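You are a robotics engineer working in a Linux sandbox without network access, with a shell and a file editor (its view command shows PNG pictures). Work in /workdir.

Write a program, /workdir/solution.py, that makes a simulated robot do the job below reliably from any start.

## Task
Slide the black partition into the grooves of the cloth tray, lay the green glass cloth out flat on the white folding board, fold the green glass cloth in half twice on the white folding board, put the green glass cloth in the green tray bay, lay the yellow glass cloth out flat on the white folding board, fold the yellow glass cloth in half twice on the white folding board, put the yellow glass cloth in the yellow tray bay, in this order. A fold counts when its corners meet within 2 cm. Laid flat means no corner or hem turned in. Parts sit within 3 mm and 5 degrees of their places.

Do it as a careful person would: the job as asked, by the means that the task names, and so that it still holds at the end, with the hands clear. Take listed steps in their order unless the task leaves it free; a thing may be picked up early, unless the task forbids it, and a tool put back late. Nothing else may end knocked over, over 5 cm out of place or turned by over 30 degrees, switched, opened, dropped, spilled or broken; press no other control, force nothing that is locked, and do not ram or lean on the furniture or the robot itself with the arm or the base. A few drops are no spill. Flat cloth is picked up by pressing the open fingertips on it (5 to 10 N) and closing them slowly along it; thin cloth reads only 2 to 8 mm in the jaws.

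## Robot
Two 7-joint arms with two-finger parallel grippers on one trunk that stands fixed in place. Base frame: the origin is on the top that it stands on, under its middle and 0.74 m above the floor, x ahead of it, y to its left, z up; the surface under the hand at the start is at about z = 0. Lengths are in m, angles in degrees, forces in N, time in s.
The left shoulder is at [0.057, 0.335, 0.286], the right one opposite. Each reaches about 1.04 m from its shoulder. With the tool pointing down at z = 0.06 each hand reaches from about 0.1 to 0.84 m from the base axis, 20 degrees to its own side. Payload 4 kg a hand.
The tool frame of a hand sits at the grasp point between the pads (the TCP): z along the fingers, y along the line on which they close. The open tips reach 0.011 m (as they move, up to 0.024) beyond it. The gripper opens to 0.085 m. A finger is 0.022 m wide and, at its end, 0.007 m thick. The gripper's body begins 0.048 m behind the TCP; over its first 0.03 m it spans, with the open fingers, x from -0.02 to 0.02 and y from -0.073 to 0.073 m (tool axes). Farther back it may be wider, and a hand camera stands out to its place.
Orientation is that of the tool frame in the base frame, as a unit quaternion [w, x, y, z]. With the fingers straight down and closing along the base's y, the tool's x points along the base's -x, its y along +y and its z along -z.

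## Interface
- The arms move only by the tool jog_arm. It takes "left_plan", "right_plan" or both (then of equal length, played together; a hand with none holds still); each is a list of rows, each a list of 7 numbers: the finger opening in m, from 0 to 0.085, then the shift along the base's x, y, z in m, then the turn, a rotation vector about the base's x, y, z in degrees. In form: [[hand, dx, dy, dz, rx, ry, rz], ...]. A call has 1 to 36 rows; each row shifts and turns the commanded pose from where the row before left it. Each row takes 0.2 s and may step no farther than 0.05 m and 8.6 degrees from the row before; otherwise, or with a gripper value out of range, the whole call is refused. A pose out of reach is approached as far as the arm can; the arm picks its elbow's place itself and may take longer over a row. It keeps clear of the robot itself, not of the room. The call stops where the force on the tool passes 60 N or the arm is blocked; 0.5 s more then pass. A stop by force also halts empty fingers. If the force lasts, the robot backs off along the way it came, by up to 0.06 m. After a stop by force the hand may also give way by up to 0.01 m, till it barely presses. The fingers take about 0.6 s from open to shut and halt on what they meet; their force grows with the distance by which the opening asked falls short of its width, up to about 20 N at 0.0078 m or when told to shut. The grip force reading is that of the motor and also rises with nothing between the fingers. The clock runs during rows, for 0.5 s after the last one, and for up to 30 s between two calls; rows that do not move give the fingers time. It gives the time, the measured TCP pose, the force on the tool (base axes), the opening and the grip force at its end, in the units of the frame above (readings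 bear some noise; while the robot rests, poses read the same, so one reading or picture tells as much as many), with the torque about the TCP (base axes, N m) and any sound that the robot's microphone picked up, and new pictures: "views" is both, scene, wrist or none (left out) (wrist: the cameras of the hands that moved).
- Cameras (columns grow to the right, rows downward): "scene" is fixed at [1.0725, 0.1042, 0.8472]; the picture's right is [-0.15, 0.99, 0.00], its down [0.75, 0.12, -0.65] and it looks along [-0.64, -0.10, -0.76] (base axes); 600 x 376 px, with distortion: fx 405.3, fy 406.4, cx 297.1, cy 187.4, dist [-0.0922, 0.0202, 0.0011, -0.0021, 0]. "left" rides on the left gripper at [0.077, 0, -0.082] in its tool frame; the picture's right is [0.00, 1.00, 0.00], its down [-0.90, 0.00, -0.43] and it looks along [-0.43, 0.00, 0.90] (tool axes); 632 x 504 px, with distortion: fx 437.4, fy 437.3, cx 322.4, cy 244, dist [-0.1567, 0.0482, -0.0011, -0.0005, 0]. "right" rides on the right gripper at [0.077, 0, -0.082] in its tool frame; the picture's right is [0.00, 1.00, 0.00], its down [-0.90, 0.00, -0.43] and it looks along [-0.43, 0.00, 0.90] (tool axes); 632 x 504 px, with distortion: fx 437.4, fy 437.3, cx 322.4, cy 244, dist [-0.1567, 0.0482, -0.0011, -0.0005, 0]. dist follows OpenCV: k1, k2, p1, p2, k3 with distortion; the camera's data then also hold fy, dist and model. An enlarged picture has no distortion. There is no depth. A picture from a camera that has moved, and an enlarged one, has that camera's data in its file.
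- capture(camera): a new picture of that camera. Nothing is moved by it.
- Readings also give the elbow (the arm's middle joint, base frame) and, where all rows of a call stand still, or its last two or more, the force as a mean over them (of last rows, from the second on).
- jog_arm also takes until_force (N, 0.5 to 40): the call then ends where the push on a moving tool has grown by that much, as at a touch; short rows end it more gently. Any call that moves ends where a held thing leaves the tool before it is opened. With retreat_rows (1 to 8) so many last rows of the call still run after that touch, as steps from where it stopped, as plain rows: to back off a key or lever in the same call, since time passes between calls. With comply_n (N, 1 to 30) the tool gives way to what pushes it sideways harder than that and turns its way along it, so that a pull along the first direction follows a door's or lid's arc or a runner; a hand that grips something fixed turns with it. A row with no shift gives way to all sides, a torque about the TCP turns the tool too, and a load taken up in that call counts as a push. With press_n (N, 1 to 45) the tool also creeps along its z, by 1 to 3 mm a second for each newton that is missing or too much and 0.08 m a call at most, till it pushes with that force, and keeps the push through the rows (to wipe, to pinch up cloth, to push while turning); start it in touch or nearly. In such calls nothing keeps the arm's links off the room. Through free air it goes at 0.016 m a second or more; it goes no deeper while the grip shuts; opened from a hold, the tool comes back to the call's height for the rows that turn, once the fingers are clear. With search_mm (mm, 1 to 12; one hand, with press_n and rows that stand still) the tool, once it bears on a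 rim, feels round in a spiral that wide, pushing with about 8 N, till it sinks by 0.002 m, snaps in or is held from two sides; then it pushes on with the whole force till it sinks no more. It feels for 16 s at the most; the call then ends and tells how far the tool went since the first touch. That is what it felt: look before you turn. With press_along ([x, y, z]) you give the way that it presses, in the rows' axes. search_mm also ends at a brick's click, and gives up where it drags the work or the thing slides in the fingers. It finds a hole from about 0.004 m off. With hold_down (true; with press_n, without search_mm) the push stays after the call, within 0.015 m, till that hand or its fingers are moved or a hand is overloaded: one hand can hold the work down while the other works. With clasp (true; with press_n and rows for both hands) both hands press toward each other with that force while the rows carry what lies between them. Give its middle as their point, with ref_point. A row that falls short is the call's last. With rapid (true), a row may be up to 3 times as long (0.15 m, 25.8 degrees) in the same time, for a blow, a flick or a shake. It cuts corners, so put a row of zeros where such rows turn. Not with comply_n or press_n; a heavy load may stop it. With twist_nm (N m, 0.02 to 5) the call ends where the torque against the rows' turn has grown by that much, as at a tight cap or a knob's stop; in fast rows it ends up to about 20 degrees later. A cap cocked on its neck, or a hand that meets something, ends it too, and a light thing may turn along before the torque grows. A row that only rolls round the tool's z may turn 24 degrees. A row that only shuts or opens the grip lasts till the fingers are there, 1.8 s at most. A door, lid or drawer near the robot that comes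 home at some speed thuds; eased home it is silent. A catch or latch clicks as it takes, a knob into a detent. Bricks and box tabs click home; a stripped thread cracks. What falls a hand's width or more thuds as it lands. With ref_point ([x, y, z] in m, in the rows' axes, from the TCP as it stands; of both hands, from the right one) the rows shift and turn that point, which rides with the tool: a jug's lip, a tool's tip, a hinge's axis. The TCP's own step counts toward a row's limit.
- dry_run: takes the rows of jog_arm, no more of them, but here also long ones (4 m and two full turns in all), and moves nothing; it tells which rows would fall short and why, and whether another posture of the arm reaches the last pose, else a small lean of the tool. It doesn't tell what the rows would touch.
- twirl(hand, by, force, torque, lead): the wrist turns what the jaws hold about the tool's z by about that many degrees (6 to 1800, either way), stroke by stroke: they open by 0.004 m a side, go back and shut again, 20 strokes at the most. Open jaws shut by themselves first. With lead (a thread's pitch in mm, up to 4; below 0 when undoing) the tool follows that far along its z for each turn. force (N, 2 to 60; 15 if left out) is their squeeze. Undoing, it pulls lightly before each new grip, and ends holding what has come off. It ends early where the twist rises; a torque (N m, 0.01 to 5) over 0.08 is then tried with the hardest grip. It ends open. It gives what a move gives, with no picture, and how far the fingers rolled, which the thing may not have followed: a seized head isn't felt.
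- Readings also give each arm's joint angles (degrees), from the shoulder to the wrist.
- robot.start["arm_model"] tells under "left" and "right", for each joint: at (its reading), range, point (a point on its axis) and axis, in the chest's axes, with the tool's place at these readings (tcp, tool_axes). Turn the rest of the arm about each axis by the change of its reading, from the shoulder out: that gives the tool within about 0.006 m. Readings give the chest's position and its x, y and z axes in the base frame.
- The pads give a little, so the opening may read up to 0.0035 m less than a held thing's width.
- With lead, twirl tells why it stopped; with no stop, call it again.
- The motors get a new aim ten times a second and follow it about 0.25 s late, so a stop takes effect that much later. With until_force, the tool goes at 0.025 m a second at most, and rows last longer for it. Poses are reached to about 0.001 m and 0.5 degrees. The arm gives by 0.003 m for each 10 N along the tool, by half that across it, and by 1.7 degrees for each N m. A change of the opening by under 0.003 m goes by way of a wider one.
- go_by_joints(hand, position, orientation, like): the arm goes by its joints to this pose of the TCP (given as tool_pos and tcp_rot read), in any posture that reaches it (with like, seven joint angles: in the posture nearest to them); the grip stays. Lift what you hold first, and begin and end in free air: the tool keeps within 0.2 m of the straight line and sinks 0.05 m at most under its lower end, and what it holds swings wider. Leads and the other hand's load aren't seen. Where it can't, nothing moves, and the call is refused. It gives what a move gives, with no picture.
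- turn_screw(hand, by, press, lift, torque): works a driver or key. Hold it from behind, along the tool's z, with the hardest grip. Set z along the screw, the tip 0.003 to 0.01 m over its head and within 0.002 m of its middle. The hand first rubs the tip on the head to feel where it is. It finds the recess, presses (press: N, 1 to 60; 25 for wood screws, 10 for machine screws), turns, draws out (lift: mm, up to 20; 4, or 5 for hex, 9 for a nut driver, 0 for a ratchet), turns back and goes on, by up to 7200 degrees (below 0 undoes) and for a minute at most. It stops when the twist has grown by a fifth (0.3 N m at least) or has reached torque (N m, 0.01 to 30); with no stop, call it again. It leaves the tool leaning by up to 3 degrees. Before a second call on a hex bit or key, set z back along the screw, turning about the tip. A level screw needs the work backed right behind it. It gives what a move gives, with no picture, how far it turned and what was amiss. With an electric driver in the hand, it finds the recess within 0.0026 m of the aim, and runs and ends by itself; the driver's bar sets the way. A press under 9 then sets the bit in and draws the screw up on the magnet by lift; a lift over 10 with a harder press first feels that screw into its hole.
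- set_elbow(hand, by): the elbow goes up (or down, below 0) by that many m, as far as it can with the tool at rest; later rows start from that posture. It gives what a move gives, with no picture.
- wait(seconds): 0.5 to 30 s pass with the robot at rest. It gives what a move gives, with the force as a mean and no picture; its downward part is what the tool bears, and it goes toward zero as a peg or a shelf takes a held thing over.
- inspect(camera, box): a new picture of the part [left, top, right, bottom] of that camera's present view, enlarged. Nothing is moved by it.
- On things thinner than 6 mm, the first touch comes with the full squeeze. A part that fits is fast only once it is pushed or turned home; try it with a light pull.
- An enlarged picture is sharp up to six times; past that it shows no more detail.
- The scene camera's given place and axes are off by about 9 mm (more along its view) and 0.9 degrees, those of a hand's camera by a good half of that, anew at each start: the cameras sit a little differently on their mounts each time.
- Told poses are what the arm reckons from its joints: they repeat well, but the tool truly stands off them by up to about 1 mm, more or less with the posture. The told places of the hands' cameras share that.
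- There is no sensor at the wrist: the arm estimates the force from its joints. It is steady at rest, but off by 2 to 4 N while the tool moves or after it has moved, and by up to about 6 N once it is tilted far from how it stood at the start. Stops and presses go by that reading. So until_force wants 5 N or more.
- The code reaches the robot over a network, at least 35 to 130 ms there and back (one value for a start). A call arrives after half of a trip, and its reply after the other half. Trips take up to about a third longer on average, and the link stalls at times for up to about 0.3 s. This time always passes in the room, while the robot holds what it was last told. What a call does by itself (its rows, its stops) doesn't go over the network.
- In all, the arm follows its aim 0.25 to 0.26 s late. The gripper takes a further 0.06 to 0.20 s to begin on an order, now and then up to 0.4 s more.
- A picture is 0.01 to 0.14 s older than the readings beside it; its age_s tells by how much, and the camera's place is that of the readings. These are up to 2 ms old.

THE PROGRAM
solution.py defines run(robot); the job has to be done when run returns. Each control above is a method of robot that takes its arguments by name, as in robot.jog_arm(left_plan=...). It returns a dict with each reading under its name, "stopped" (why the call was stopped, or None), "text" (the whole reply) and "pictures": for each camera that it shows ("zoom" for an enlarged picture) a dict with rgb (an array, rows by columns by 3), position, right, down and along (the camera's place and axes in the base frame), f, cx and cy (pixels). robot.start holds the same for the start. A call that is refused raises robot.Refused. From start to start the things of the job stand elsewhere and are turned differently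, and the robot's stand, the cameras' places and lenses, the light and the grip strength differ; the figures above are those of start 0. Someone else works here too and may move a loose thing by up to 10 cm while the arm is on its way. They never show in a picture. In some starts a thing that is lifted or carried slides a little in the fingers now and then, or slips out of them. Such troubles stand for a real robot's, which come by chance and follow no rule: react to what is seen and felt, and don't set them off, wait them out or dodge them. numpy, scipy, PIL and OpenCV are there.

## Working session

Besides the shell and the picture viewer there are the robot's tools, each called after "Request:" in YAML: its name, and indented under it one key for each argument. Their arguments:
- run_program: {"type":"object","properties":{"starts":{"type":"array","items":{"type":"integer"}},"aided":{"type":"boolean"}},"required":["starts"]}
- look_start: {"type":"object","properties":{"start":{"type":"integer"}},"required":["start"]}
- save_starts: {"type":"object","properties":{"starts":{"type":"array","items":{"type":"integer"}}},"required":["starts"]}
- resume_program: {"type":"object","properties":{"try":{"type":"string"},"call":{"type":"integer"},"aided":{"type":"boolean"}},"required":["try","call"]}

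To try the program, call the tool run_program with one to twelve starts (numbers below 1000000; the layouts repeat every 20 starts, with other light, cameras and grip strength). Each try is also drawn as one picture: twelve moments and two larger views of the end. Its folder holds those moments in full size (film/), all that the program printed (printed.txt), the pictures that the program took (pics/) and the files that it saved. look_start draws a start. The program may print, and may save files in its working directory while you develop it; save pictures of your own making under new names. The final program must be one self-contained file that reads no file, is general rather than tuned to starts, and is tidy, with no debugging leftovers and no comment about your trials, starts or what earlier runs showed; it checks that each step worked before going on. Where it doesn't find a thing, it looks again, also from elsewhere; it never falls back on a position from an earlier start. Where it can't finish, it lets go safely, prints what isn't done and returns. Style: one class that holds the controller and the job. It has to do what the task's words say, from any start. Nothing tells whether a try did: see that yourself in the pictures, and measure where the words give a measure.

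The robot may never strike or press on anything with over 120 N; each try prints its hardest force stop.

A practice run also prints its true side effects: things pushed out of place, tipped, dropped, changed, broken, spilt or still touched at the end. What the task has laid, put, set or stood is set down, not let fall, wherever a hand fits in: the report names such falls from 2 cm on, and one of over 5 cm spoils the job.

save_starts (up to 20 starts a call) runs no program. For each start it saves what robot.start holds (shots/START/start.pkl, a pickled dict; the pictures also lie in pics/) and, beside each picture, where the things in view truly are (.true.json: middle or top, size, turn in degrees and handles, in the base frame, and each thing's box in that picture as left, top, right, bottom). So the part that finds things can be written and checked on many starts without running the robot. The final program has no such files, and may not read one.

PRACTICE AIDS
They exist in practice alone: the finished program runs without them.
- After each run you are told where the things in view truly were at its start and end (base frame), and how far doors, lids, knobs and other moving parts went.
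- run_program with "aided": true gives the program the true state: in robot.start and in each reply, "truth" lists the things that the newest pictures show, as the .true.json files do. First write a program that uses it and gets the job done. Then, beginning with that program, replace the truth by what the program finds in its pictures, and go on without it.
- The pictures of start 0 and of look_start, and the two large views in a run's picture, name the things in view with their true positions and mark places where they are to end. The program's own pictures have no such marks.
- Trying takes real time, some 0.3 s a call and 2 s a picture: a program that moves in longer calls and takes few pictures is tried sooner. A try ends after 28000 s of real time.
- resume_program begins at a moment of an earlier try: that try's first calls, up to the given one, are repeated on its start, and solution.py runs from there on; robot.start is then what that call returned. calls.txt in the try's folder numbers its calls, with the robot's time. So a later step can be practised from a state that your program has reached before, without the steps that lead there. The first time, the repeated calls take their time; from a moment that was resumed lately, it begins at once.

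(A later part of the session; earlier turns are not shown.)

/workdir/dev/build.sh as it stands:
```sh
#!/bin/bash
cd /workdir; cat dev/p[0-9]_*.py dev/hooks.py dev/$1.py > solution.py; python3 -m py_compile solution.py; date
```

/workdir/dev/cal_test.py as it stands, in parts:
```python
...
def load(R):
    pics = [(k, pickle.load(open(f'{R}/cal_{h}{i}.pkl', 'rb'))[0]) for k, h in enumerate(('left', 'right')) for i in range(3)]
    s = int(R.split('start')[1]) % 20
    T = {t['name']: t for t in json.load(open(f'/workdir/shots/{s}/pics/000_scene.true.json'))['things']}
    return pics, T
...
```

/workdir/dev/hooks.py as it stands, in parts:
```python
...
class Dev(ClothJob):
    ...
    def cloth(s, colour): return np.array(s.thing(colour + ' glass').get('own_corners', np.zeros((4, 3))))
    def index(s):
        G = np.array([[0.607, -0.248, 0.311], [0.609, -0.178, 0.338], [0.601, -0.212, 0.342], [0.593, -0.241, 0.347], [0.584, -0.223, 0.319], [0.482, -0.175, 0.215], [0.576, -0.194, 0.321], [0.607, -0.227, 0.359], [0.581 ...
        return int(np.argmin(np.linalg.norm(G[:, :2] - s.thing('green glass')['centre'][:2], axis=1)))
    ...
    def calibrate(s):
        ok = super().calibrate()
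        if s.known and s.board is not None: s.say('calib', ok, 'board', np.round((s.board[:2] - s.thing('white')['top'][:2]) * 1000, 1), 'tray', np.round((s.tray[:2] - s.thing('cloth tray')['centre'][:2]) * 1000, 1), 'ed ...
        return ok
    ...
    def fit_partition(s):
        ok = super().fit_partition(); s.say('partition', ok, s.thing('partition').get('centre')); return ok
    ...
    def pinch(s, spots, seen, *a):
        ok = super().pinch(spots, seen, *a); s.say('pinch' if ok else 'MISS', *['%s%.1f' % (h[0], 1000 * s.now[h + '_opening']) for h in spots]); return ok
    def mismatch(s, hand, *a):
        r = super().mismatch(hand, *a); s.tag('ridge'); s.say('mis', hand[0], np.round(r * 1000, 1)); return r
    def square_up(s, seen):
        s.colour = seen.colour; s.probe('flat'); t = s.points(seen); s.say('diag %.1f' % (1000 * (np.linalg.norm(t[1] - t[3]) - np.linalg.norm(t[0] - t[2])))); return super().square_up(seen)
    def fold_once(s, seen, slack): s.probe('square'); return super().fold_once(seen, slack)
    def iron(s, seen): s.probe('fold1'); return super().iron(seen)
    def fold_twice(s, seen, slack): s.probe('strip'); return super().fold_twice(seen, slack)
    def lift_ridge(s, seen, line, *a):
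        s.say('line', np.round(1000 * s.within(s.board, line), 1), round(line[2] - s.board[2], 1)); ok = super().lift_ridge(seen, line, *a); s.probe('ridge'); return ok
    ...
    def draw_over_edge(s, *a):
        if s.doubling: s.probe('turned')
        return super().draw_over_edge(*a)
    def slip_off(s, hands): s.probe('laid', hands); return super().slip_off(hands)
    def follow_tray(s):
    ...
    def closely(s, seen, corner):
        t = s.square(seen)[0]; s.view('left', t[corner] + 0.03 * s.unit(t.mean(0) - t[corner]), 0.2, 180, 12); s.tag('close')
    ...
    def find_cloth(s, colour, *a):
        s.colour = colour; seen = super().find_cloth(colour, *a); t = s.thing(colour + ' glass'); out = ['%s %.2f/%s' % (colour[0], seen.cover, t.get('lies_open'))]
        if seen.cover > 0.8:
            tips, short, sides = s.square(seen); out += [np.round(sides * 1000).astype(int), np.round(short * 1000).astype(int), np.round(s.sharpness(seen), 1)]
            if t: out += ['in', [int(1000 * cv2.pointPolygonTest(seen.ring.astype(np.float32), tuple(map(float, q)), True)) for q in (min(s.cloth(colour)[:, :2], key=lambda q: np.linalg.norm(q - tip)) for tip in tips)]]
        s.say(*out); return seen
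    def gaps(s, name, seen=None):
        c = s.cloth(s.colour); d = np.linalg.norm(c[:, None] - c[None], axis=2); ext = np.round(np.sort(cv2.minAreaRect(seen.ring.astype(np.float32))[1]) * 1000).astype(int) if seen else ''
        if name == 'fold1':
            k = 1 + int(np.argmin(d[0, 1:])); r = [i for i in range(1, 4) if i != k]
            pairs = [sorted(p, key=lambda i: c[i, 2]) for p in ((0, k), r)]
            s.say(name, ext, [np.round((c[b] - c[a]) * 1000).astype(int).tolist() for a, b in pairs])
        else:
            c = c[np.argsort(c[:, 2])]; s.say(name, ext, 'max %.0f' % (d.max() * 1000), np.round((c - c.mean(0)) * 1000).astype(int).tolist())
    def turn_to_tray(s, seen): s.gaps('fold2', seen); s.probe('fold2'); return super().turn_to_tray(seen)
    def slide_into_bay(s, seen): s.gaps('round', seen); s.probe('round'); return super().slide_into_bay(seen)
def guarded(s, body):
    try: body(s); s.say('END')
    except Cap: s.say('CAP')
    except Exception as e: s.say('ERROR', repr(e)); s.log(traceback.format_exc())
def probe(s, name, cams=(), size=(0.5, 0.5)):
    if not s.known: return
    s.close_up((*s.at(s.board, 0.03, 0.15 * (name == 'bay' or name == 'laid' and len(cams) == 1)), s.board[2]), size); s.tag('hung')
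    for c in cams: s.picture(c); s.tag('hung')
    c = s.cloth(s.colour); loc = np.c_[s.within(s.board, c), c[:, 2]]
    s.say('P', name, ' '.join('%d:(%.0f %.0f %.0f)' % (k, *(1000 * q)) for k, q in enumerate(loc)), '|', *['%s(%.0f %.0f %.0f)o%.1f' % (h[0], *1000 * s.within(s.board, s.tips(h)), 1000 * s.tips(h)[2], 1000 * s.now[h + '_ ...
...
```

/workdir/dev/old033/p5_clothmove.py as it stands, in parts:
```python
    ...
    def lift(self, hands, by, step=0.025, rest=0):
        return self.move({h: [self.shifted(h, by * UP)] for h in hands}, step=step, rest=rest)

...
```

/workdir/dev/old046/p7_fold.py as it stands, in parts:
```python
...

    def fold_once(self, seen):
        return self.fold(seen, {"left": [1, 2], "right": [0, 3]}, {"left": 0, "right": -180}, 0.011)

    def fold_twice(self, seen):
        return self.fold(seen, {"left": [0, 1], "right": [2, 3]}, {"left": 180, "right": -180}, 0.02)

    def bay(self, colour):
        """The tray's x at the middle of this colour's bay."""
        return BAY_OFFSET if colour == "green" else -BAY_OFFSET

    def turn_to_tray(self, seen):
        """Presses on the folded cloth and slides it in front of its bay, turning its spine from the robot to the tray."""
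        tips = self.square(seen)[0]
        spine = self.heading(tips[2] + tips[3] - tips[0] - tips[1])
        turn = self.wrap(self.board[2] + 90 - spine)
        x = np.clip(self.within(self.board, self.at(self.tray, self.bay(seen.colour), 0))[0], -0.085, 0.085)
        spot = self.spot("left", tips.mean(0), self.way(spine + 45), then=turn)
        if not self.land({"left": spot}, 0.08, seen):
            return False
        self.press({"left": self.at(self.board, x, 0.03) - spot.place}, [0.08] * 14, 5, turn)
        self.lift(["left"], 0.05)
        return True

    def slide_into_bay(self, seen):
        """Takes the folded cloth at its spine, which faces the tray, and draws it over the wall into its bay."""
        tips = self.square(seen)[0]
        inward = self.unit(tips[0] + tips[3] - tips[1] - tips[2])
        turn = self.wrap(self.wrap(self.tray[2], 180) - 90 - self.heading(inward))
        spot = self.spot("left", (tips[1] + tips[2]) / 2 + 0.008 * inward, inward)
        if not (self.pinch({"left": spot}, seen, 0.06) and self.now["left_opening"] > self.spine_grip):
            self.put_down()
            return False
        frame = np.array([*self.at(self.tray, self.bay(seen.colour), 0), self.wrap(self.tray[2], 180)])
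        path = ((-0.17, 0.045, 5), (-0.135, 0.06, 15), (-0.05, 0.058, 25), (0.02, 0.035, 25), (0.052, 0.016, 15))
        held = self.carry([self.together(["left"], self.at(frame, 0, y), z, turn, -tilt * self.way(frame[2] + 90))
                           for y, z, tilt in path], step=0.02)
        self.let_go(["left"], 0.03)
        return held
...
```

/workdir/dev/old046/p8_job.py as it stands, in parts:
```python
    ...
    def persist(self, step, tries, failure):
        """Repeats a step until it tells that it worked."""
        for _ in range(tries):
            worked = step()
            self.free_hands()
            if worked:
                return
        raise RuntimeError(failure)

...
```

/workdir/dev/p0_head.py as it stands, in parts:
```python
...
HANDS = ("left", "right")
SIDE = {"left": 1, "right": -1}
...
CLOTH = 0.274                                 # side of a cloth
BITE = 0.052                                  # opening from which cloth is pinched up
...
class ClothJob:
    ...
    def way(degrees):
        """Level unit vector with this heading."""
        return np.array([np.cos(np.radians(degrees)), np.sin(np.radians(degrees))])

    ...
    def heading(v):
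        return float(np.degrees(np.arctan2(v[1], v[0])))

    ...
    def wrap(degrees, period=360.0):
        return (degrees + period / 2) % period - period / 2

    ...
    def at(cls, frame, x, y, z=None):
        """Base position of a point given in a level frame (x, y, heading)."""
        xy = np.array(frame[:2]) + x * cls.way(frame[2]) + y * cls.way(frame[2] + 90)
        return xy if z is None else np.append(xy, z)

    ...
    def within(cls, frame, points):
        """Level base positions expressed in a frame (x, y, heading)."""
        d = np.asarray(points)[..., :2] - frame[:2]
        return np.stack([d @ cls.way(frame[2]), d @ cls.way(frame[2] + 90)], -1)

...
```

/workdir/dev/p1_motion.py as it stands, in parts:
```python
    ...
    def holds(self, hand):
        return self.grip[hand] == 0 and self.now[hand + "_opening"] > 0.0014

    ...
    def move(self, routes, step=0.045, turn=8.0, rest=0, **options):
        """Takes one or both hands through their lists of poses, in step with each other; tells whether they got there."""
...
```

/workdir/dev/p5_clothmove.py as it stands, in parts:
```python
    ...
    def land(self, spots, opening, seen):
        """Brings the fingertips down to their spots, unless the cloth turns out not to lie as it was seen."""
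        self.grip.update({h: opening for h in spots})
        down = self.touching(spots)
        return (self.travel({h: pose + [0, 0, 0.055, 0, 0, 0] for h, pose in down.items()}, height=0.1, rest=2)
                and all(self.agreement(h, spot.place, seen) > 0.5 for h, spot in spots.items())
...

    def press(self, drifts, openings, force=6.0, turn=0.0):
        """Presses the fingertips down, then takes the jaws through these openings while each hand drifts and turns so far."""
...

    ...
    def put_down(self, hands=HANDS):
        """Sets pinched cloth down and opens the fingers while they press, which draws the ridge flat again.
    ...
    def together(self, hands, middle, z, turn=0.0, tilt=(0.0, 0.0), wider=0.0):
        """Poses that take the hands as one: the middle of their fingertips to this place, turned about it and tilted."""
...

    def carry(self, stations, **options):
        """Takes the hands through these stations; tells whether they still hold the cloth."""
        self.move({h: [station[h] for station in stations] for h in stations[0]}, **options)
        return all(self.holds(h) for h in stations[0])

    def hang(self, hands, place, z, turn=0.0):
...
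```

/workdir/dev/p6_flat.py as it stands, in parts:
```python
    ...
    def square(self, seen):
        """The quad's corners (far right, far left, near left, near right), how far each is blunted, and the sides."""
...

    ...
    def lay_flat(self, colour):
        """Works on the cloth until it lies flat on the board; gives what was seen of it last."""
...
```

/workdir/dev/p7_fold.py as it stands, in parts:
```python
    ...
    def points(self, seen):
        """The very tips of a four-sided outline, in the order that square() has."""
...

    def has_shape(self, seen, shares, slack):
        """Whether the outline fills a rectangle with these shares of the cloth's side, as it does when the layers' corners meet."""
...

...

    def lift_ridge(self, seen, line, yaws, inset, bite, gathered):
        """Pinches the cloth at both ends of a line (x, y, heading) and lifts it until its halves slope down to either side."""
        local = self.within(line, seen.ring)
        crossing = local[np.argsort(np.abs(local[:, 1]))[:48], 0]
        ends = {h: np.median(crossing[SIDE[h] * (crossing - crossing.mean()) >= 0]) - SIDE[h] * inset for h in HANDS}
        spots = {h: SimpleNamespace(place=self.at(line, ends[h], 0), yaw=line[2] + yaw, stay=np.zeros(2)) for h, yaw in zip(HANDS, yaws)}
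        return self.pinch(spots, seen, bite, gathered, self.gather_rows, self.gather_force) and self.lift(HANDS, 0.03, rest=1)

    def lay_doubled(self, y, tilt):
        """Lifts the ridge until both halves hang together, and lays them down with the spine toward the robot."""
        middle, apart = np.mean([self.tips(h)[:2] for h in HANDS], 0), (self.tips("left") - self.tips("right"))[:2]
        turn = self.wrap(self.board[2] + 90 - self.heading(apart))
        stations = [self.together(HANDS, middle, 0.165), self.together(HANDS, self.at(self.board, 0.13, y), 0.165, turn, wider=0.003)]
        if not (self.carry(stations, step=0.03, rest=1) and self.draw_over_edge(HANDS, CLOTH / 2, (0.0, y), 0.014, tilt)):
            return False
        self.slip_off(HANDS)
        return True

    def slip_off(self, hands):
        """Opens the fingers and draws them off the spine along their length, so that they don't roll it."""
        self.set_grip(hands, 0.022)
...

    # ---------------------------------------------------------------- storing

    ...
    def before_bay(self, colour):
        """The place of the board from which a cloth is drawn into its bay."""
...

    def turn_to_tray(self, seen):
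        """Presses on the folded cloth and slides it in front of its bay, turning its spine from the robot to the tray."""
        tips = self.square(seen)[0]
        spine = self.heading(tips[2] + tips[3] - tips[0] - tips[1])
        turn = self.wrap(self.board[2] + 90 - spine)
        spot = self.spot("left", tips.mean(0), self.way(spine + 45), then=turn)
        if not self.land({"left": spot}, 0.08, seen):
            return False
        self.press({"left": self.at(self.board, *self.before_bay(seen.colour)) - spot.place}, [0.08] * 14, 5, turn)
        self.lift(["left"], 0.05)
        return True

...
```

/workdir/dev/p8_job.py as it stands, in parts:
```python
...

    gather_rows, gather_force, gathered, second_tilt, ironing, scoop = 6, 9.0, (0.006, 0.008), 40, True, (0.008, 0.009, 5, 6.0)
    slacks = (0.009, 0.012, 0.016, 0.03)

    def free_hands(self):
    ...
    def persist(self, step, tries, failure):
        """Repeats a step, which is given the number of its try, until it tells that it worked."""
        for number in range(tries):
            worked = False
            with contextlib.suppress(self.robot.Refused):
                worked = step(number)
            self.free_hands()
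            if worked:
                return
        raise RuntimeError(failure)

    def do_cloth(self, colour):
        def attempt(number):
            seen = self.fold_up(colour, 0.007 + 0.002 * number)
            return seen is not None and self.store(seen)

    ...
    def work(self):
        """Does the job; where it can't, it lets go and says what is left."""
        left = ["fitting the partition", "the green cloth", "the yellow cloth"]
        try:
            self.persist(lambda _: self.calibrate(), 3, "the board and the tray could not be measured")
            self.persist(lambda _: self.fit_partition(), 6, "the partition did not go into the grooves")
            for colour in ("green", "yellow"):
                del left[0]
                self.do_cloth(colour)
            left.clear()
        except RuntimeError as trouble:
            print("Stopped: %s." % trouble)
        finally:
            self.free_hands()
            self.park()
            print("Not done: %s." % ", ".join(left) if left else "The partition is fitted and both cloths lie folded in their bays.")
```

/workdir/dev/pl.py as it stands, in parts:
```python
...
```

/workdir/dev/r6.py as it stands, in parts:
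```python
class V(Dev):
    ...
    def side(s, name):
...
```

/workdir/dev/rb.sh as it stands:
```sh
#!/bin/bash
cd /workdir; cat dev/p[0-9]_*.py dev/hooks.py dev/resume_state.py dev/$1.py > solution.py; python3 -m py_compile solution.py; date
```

View /workdir/pics/m.png

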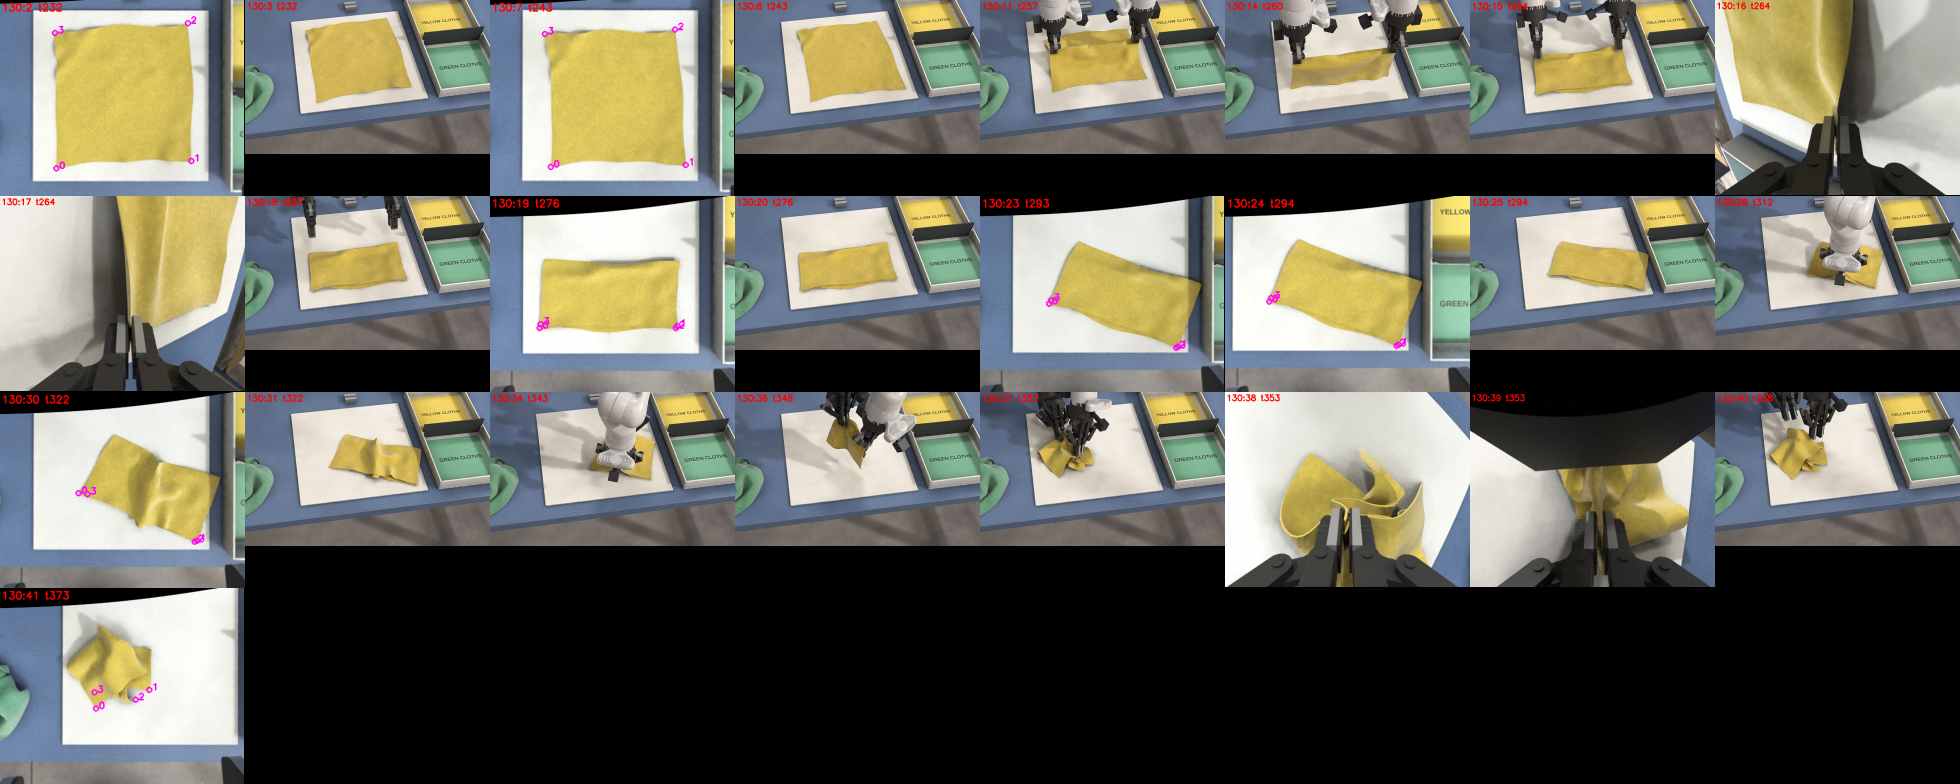

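```bash
cd /workdir/dev; python3 pl.py 047_start130 275 312; python3 pl.py 047_start130 340 349; grep -E "t=(342.7|347.6|281|28[0-9])" /workdir/runs/047_start130/log.txt | grep jog | cut -c1-520; echo; python3 pl.py 047_start130 243 257
```

```text
275.7 SAY y 0.49/0.53
275.7 SAY P fold1 0:(123 -145 10) 1:(119 136 12) 2:(123 133 7) 3:(115 -143 6) |
280.3 jog 16 {rapid: True}  l[473 63 90 180 16 0] F 2.1 o0.0 r[480 -34 88 -180 -0 16] F 1.8 o0.0
281.9 jog 3 {}  l[472 62 36 180 16 -0] F 0.7 o0.0 r[480 -33 33 -180 -0 16] F 2.1 o0.0
283.5 jog 5 {press_n: 14, hold_down: True}  r[481 -32 31 -180 0 16] F 14.6 o0.0
287.3 jog 16 {press_n: 6}  l[473 195 31 180 16 -0] F 9.3 o0.0
288.6 jog 3 {}  l[471 196 81 180 16 -0] F -0.3 o0.0 r[479 -32 76 -180 0 16] F 1.0 o0.0
292.6 jog 17 {rapid: True}  r[360 -420 260 -90 -0 -0] F 1.1 o0.0 l[476 99 337 5 -0 -0] F 0.6 o85.2
294.4 jog 3 {rapid: True}  l[481 150 339 5 0 0] F 0.7 o85.2
294.4 SAY y 0.49/0.53
294.4 SAY P strip 0:(74 -104 10) 1:(162 160 12) 2:(164 156 8) 3:(67 -100 6) |
294.4 SAY line [119.6  27. ] -18.7
302.0 jog 15 {rapid: True}  l[601 132 84 161 -14 5] F 0.6 o58.5 r[487 171 84 -199 13 -5] F 0.3 o58.0
303.5 jog 3 {}  l[600 133 29 161 -14 5] F 0.8 o58.5 r[487 170 29 -199 13 -5] F 0.1 o58.0
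307.6 jog 10 {press_n: 9.0}  l[602 134 32 161 -13 4] F 9.8 o9.5 r[490 172 33 -199 14 -4] F 9.0 o12.4
308.4 jog 1 {}  l[601 133 32 161 -13 4] F 4.1 o8.8 r[488 172 33 -199 14 -5] F 3.4 o12.4
309.4 jog 1 {}  l[600 133 32 161 -14 4] F 3.8 o4.4 r[488 171 33 -199 14 -4] F 4.4 o4.1
310.7 jog 3 {}  l[599 132 51 161 -14 4] F 0.1 o4.4 r[487 170 50 -199 14 -4] F -0.5 o4.1
310.7 SAY pinch l4.4 r4.1
312.0 jog 3 {}  l[600 133 81 161 -14 4] F 0.6 o4.4 r[487 171 80 -199 14 -4] F -0.3 o4.1
312.0 SAY P ridge 0:(78 -65 8) 1:(149 122 11) 2:(151 120 7) 3:(71 -61 6) | l(109 31 57)o4.4 r(9 65 56)o4.1
312.0 SAY mis l [-2.3  7.4]
340.2 jog 1 {}  l[597 138 32 158 -15 6] F 5.9 o5.3 r[502 177 34 -202 15 -6] F 5.3 o5.3
341.5 jog 3 {}  l[596 138 49 158 -15 6] F 0.4 o4.8 r[501 176 51 -202 15 -6] F 0.5 o5.3
341.5 SAY pinch l4.8 r5.3
342.7 jog 3 {}  l[596 137 80 158 -15 6] F 0.7 o4.8 r[500 176 81 -202 15 -6] F 1.1 o5.3
342.7 SAY P ridge 0:(70 -43 7) 1:(134 128 11) 2:(135 126 6) 3:(68 -32 6) | l(105 36 56)o4.8 r(22 69 57)o5.3
342.7 SAY mis l [ 9.1 -4.8]
347.6 NOTE ['stopped in row 15 (left hand): the force on the tool passed its limit at 60 N (the readings are from after the stop) (hand on the other arm); t
347.6 jog 23 {}  l[614 137 189 213 -13 -5] F 0.2 o4.4 r[532 86 196 -145 11 6] F 0.4 o4.4
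347.6 SAY P turned 0:(121 24 56) 1:(87 41 55) 2:(78 39 52) 3:(106 30 60) | l(124 30 165)o4.4 r(52 -16 172)o4.4
[219 t=280.3]   jog 16 {'rapid': True} ('l', [0.473, 0.063, 0.09, 180.116, 15.984, 0.361], 'F', [2.1, -0.7, 2.1], 'o', 0.0, 'T', [0.16, 0.58, 0.13], 'j', [73, 42, 52, 110, -45, 34, 3], 'el', [0.15, 0.05, 0.59]) ('r', [0.48, -0.034, 0.088, -180.0, -0.115, 15.985], 'F', [-1.4, 1.1, 1.8], 'o', 0.0, 'T', [-0.29, -0.1, 0.02], 'j', [17, 38, -13, 99, -10, 35, -19], 'el', [0.31, -0.26, 0.61])
[226 t=281.9]   jog 3 {} ('l', [0.472, 0.062, 0.036, 180.116, 15.742, -0.099], 'F', [-0.8, -0.2, 0.7], 'o', 0.0, 'T', [0.06, 0.11, 0.05], 'j', [68, 47, 44, 112, -54, 26, 10], 'el', [0.18, 0.04, 0.57]) ('r', [0.48, -0.033, 0.033, -180.0, -0.115, 15.985], 'F', [-0.1, 0.4, 2.1], 'o', 0.0, 'T', [-0.05, 0.02, -0.03], 'j', [17, 45, -13, 101, -10, 27, -18], 'el', [0.34, -0.24, 0.58])
[235 t=283.5]   jog 5 {'press_n': 14, 'hold_down': True} ('r', [0.481, -0.032, 0.031, -180.116, 0.361, 16.098], 'F', [-2.6, -4.2, 14.6], 'o', 0.0, 'T', [0.1, -0.07, -0.04], 'j', [18, 45, -13, 101, -10, 27, -18], 'el', [0.34, -0.24, 0.58])
[262 t=287.3]   jog 16 {'press_n': 6} ('l', [0.473, 0.195, 0.031, 180.0, 15.871, -0.46], 'F', [0.0, -2.5, 9.3], 'o', 0.0, 'T', [-0.22, 0.32, -0.23], 'j', [38, 37, 23, 124, -62, 9, 39], 'el', [0.27, 0.17, 0.62])
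[267 t=288.6]   jog 3 {} ('l', [0.471, 0.196, 0.081, 180.0, 15.871, -0.345], 'F', [0.6, -0.6, -0.3], 'o', 0.0, 'T', [0.01, 0.12, -0.09], 'j', [51, 33, 40, 123, -50, 21, 27], 'el', [0.21, 0.15, 0.64]) ('r', [0.479, -0.032, 0.076, -180.0, 0.115, 15.871], 'F', [-1.0, 0.0, 1.0], 'o', 0.0, 'T', [-0.1, 0.07, -0.08], 'j', [18, 40, -13, 100, -10, 33, -19], 'el', [0.32, -0.25, 0.61])
[484 t=342.7]   jog 3 {} ('l', [0.596, 0.137, 0.08, 157.993, -15.069, 5.624], 'F', [-1.1, 1.2, 0.7], 'o', 0.0048, 'T', [-0.05, 0.22, -0.08], 'j', [5, 66, -42, 50, 34, 89, -15], 'el', [0.44, 0.3, 0.46]) ('r', [0.5, 0.176, 0.081, -202.234, 14.717, -6.172], 'F', [0.4, -0.8, 1.1], 'o', 0.0053, 'T', [0.0, 0.02, -0.05], 'j', [70, 62, 38, 55, -20, 65, -65], 'el', [0.19, 0.02, 0.48])
[522 t=347.6]   jog 23 {} ('l', [0.614, 0.137, 0.189, 213.144, -12.967, -5.178], 'F', [-0.8, 0.6, 0.2], 'o', 0.0044, 'T', [-0.02, -0.11, -0.13], 'j', [-3, 65, -68, 45, 46, 100, -72], 'el', [0.44, 0.36, 0.47]) ('r', [0.532, 0.086, 0.196, -144.515, 10.782, 5.861], 'F', [-0.1, -1.3, 0.4], 'o', 0.0044, 'T', [0.13, -0.03, -0.1], 'j', [53, 40, 21, 71, -13, 58, 2], 'el', [0.23, -0.11, 0.6])

243.1 jog 10 {rapid: True}  r[360 -420 260 -90 0 0] F 0.1 o0.0 l[400 97 419 5 0 -0] F 0.5 o84.8
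243.1 SAY y 0.93/0.98 [272 272 267 272] [2 4 1 6] [0.6 0.9 0.9 0.8] in [-5, -4, -3, -2]
243.1 SAY P square 0:(146 -121 6) 1:(142 155 8) 2:(-135 133 6) 3:(-126 -133 7) |
243.1 SAY line [6.4 8. ] 91.0
246.6 jog 10 {rapid: True}  l[489 239 83 91 -0 -0] F -0.3 o52.0 r[493 -4 83 -89 -0 -0] F 1.6 o51.7
248.1 jog 3 {}  l[489 240 28 91 -0 -0] F 1.0 o52.0 r[494 -4 29 -89 -0 -0] F 1.3 o51.7
251.8 jog 10 {press_n: 9.0}  l[491 240 31 91 0 -0] F 7.7 o4.8 r[494 -2 31 -89 -0 0] F 10.0 o7.1
253.2 jog 1 {}  l[489 240 31 91 -0 -0] F 2.3 o5.3 r[494 -4 31 -89 -0 0] F 3.3 o5.3
254.4 jog 1 {}  l[489 240 31 91 -0 -0] F 1.9 o2.4 r[494 -4 31 -89 -0 0] F 2.4 o2.4
255.4 jog 2 {}  l[489 240 51 91 -0 -0] F 0.4 o2.4 r[493 -4 50 -89 0 0] F 0.8 o2.4
255.4 SAY pinch l2.4 r2.4
256.6 jog 3 {}  l[489 241 81 91 -0 -0] F 0.6 o2.4 r[493 -4 80 -89 0 0] F 1.1 o2.4
256.6 SAY P ridge 0:(114 -126 6) 1:(105 154 7) 2:(-99 143 6) 3:(-83 -130 6) | l(4 137 56)o2.4 r(8 -108 55)o2.4
256.6 SAY mis l [ 0.4 -7.1]
256.6 SAY mis r [8.8 1.3]
```

```bash
cd /workdir/dev; python3 - <<'E'
def sub(f, a, b, n=1):
    s = open(f).read(); assert s.count(a) == n, (f, a, s.count(a)); open(f, 'w').write(s.replace(a, b))
s=open('p7_fold.py').read()
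a=s.index("    def iron("); b=s.index("    def lift_ridge")
s=s[:a]+'''    def shift(self, seen, way, place, turn):
        """Presses on the folded cloth at two spots along this way, and slides it to this place of the board, turning it so far."""
        spot = self.spot("left", self.square(seen)[0].mean(0), way, then=turn)
        if not self.land({"left": spot}, 0.08, seen):
            return False
        self.press({"left": self.at(self.board, *place) - spot.place}, [0.08] * 14, 5, turn)
        self.lift(["left"], 0.05)
        return True

'''+s[b:]
a=s.index("    def lift_ridge"); b=s.index("    def slip_off")
s=s[:a]+'''    def lift_ridge(self, seen, line, yaws, inset, bite, gathered):
        """Pinches the cloth at both ends of a line (x, y, heading) and lifts it until its halves slope down to either side."""
        local = self.within(line, seen.ring)
        crossing = local[np.argsort(np.abs(local[:, 1]))[:48], 0]
        ends = {h: np.median(crossing[SIDE[h] * (crossing - crossing.mean()) >= 0]) - SIDE[h] * inset for h in HANDS}
        spots = {h: SimpleNamespace(place=self.at(line, ends[h], 0), yaw=line[2] + yaw, stay=np.zeros(2)) for h, yaw in zip(HANDS, yaws)}
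        return self.pinch(spots, seen, bite, gathered, 5, 9.0) and self.lift(HANDS, 0.03, rest=1)

    def lay_doubled(self, y, tilt):
        """Lifts the ridge until both halves hang together, and lays them down with the spine toward the robot."""
        middle, apart = np.mean([self.tips(h)[:2] for h in HANDS], 0), (self.tips("left") - self.tips("right"))[:2]
        turn = self.wrap(self.board[2] + 90 - self.heading(apart))
        stations = [self.together(HANDS, middle + gone * (self.at(self.board, 0.13, y) - middle), 0.165, gone * turn, wider=gone * 0.003)
                    for gone in np.linspace(0, 1, 2 + int(abs(turn) / 14))]
        if not (self.carry(stations, step=0.03) and self.draw_over_edge(HANDS, CLOTH / 2, (0.0, y), 0.014, tilt)):
            return False
        self.slip_off(HANDS)
        return True

'''+s[b:]
a=s.index("    def fold_once"); b=s.index("    # ---------------------------------------------------------------- storing")
s=s[:a]+'''    def fold_once(self, seen):
        """Doubles the flat cloth, unless the ridge turns out to be off its middle."""
        tips = self.points(seen)
        left, right = tips[[1, 2]].mean(0), tips[[0, 3]].mean(0)
        line = np.array([*(left + right) / 2, self.heading(left - right)])
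        return (self.lift_ridge(seen, line, (0, -180), 0.011, BITE, 0.006)
                and max(abs(self.mismatch(h, seen.colour, SIDE[h] * self.way(line[2]))[0]) for h in HANDS) < 0.015
                and self.lay_doubled(0.0, 30))

    def fold_twice(self, seen):
        """Doubles the doubled cloth, unless the ridge turns out to be off its middle; one that lies astray is only set straight."""
        tips = self.points(seen)
        line = np.array([*tips[:2].mean(0), self.heading(tips[1] - tips[0]) - 90])
        if abs(line[2] - self.board[2]) > 12 or np.linalg.norm(self.within(self.board, line) - (0.115, 0)) > 0.035:
            self.shift(seen, self.way(line[2] + 90), (0.05, 0), self.board[2] - line[2])
            return False
        return (self.lift_ridge(seen, line, (180, -180), 0.018, 0.058, 0.008)
                and np.linalg.norm(self.mismatch("left", seen.colour, self.way(line[2]))) < 0.028
                and self.lay_doubled(-0.06, 40))

    def fold_up(self, colour):
        """One go at laying the cloth out and folding it twice; gives the folded cloth as seen, or None."""
        seen = self.lay_flat(colour)
        if self.square_up(seen):
            seen = self.find_cloth(colour)
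        if not (self.has_shape(seen, (1, 1), 0.04) and self.fold_once(seen)):
            return None
        seen = self.find_cloth(colour, (0.05, 0))
        for _ in range(4):
            if not self.has_shape(seen, (0.5, 1), 0.03):
                break
            folded = self.fold_twice(seen)
            self.put_down()
            seen = self.find_cloth(colour, (0.05, -0.06 * folded))
        return seen if self.has_shape(seen, (0.5, 0.5), 0.04) else None

'''+s[b:]
a=s.index("    def turn_to_tray"); b=s.index("    def slide_into_bay")
s=s[:a]+'''    def turn_to_tray(self, seen):
        """Slides the folded cloth in front of its bay, turning its spine from the robot to the tray."""
        tips = self.square(seen)[0]
        spine = self.heading(tips[2] + tips[3] - tips[0] - tips[1])
        return self.shift(seen, self.way(spine + 45), self.before_bay(seen.colour), self.wrap(self.board[2] + 90 - spine))

'''+s[b:]
open('p7_fold.py','w').write(s)
sub('p5_clothmove.py','''        """Takes the hands through these stations; tells whether they still hold the cloth."""
        self.move({h: [station[h] for station in stations] for h in stations[0]}, **options)
        return all(self.holds(h) for h in stations[0])
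''','''        """Takes the hands through these stations; tells whether nothing stopped them and they still hold the cloth."""
        self.move({h: [station[h] for station in stations] for h in stations[0]}, **options)
        return all(self.holds(h) for h in stations[0]) and ("until_force" in options or not self.now["stopped"])
''')
sub('p8_job.py','''    gather_rows, gather_force, gathered, second_tilt, ironing, scoop = 6, 9.0, (0.006, 0.008), 40, True, (0.008, 0.009, 5, 6.0)
    slacks = (0.009, 0.012, 0.016, 0.03)
''','''    scoop = (0.008, 0.009, 5, 6.0)
''')
sub('p8_job.py','''        def attempt(number):
            seen = self.fold_up(colour, 0.007 + 0.002 * number)
''','''        def attempt():
            seen = self.fold_up(colour)
''')
sub('p8_job.py','''        """Repeats a step, which is given the number of its try, until it tells that it worked."""
        for number in range(tries):''','''        """Repeats a step until it tells that it worked."""
        for _ in range(tries):''')
sub('p8_job.py',"worked = step(number)","worked = step()")
sub('p8_job.py',"lambda _: self.calibrate()","self.calibrate")
sub('p8_job.py',"lambda _: self.fit_partition()","self.fit_partition")
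sub('hooks.py',"def fold_once(s, seen, slack): s.probe('square'); return super().fold_once(seen, slack)\n    def iron(s, seen): s.probe('fold1'); return super().iron(seen)\n    def fold_twice(s, seen, slack): s.probe('strip'); return super().fold_twice(seen, slack)",
 "def fold_once(s, seen): s.probe('square'); return super().fold_once(seen)\n    def fold_twice(s, seen): s.probe('strip'); s.gaps('fold1', seen); return super().fold_twice(seen)")
sub('hooks.py',"def turn_to_tray(s, seen): s.gaps('fold2', seen); s.probe('fold2'); return","def turn_to_tray(s, seen): s.gaps('fold2', seen); s.probe('fold2'); s.closely(seen, 1); return")
sub('hooks.py',"'edge', s.edge and round(s.edge, 3))","'edge', s.edge and round(s.edge, 3), 'overseen', s.overseen)")
E
grep -h "stopped" /workdir/runs/03[358]_*/log.txt | sed 's/.*NOTE//' | sed 's/row [0-9]*/row N/' | cut -c1-120 | sort | uniq -c | sort -rn | head; grep -h "NOTE" /workdir/runs/03[358]_*/log.txt | sed 's/.*NOTE//' | sed 's/[0-9][0-9.]*/N/g' | cut -c1-150 | sort | uniq -c | sort -rn | head
cat > e28.py <<'E'
def run(robot):
    s = Dev(robot); s.cap = 800; guarded(s, lambda s: s.work())
E
python3 - <<'E'
import pickle,glob,numpy as np
for n in range(200,220):
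    s=pickle.load(open(f'/workdir/shots/{n}/start.pkl','rb')); print(n,np.round(s['pictures']['scene']['position'],2),end='; ')
E
```

```text
     15  ["stopped in row N (left hand): the force on the tool changed by as much as was asked; the commanded pose now lies on t
     11  ['stopped in row N (right hand): the held thing left the tool; the commanded pose is now the measured one']
      9  ['stopped in row N (left hand): the held thing left the tool; the commanded pose is now the measured one']
      9  ["stopped in row N (right hand): the force on the tool changed by as much as was asked; the commanded pose now lies on 
      1  ['stops so far: 2', 'stopped in row N (right hand): the held thing left the tool; the commanded pose is now the measure
      1  ['stops so far: 2', 'stopped in row N (left hand): the held thing left the tool; the commanded pose is now the measured
      1  ['stops so far: 2', 'stopped in row N (left hand): the arm was blocked (arm near the other arm); the commanded pose is 
      1  ['stops so far: 1, the hardest at 60 N', 'stopped in row N (left hand): the force on the tool passed its limit at 60 N 
      1  ['stops so far: 1', 'stopped in row N (right hand): the held thing left the tool; the commanded pose is now the measure
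      1  ['stops so far: 1', 'stopped in row N (left hand): the held thing left the tool; the commanded pose is now the measured
    602  ['stops so far: N']
    254  ['stops so far: N, the hardest at N N']
    109  ['right hand out of reach, approached as far as the arm can: row N (row N: the arm would meet the other arm; short by N m and N degrees)']
     29  ['right hand out of reach, approached as far as the arm can: row N (row N: the arm would meet the other arm; short by N m and N degrees)', 'stops so 
     15  ["stopped in row N (left hand): the force on the tool changed by as much as was asked; the commanded pose now lies on the row's line, as far along as
     11  ['stopped in row N (right hand): the held thing left the tool; the commanded pose is now the measured one']
      9  ['stopped in row N (left hand): the held thing left the tool; the commanded pose is now the measured one']
      9  ["stopped in row N (right hand): the force on the tool changed by as much as was asked; the commanded pose now lies on the row's line, as far along a
      6  ['left hand out of reach, approached as far as the arm can: row N (row N: joint N at its end (N is at the shoulder); short by N m and N degrees)']
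      6  ["right hand out of reach, approached as far as the arm can: row N (row N: the arm would meet the robot's body; short by N m and N degrees)"]
200 [0.98 0.39 0.86]; 201 [ 1.13 -0.13  0.75]; 202 [ 1.41 -0.29  0.91]; 203 [1.13 0.43 0.66]; 204 [1.02 0.08 0.9 ]; 205 [ 1.32 -0.12  0.92]; 206 [ 1.02 -0.31  0.68]; 207 [ 0.91 -0.47  1.24]; 208 [1.18 0.03 0.72]; 209 [1.06 0.46 0.67]; 210 [1.12 0.17 0.72]; 211 [ 0.67 -0.45  0.88]; 212 [1.09 0.14 0.83]; 213 [ 1.24 -0.12  1.15]; 214 [ 0.89 -0.31  0.86]; 215 [ 1.04 -0.38  0.71]; 216 [0.29 0.75 0.86]; 217 [ 0.81 -0.43  0.8 ]; 218 [1.31 0.47 1.02]; 219 [ 1.09 -0.21  0.69]; 
```

```bash
cd /workdir/dev; ./build.sh e28
```

```text
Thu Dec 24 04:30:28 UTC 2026
```

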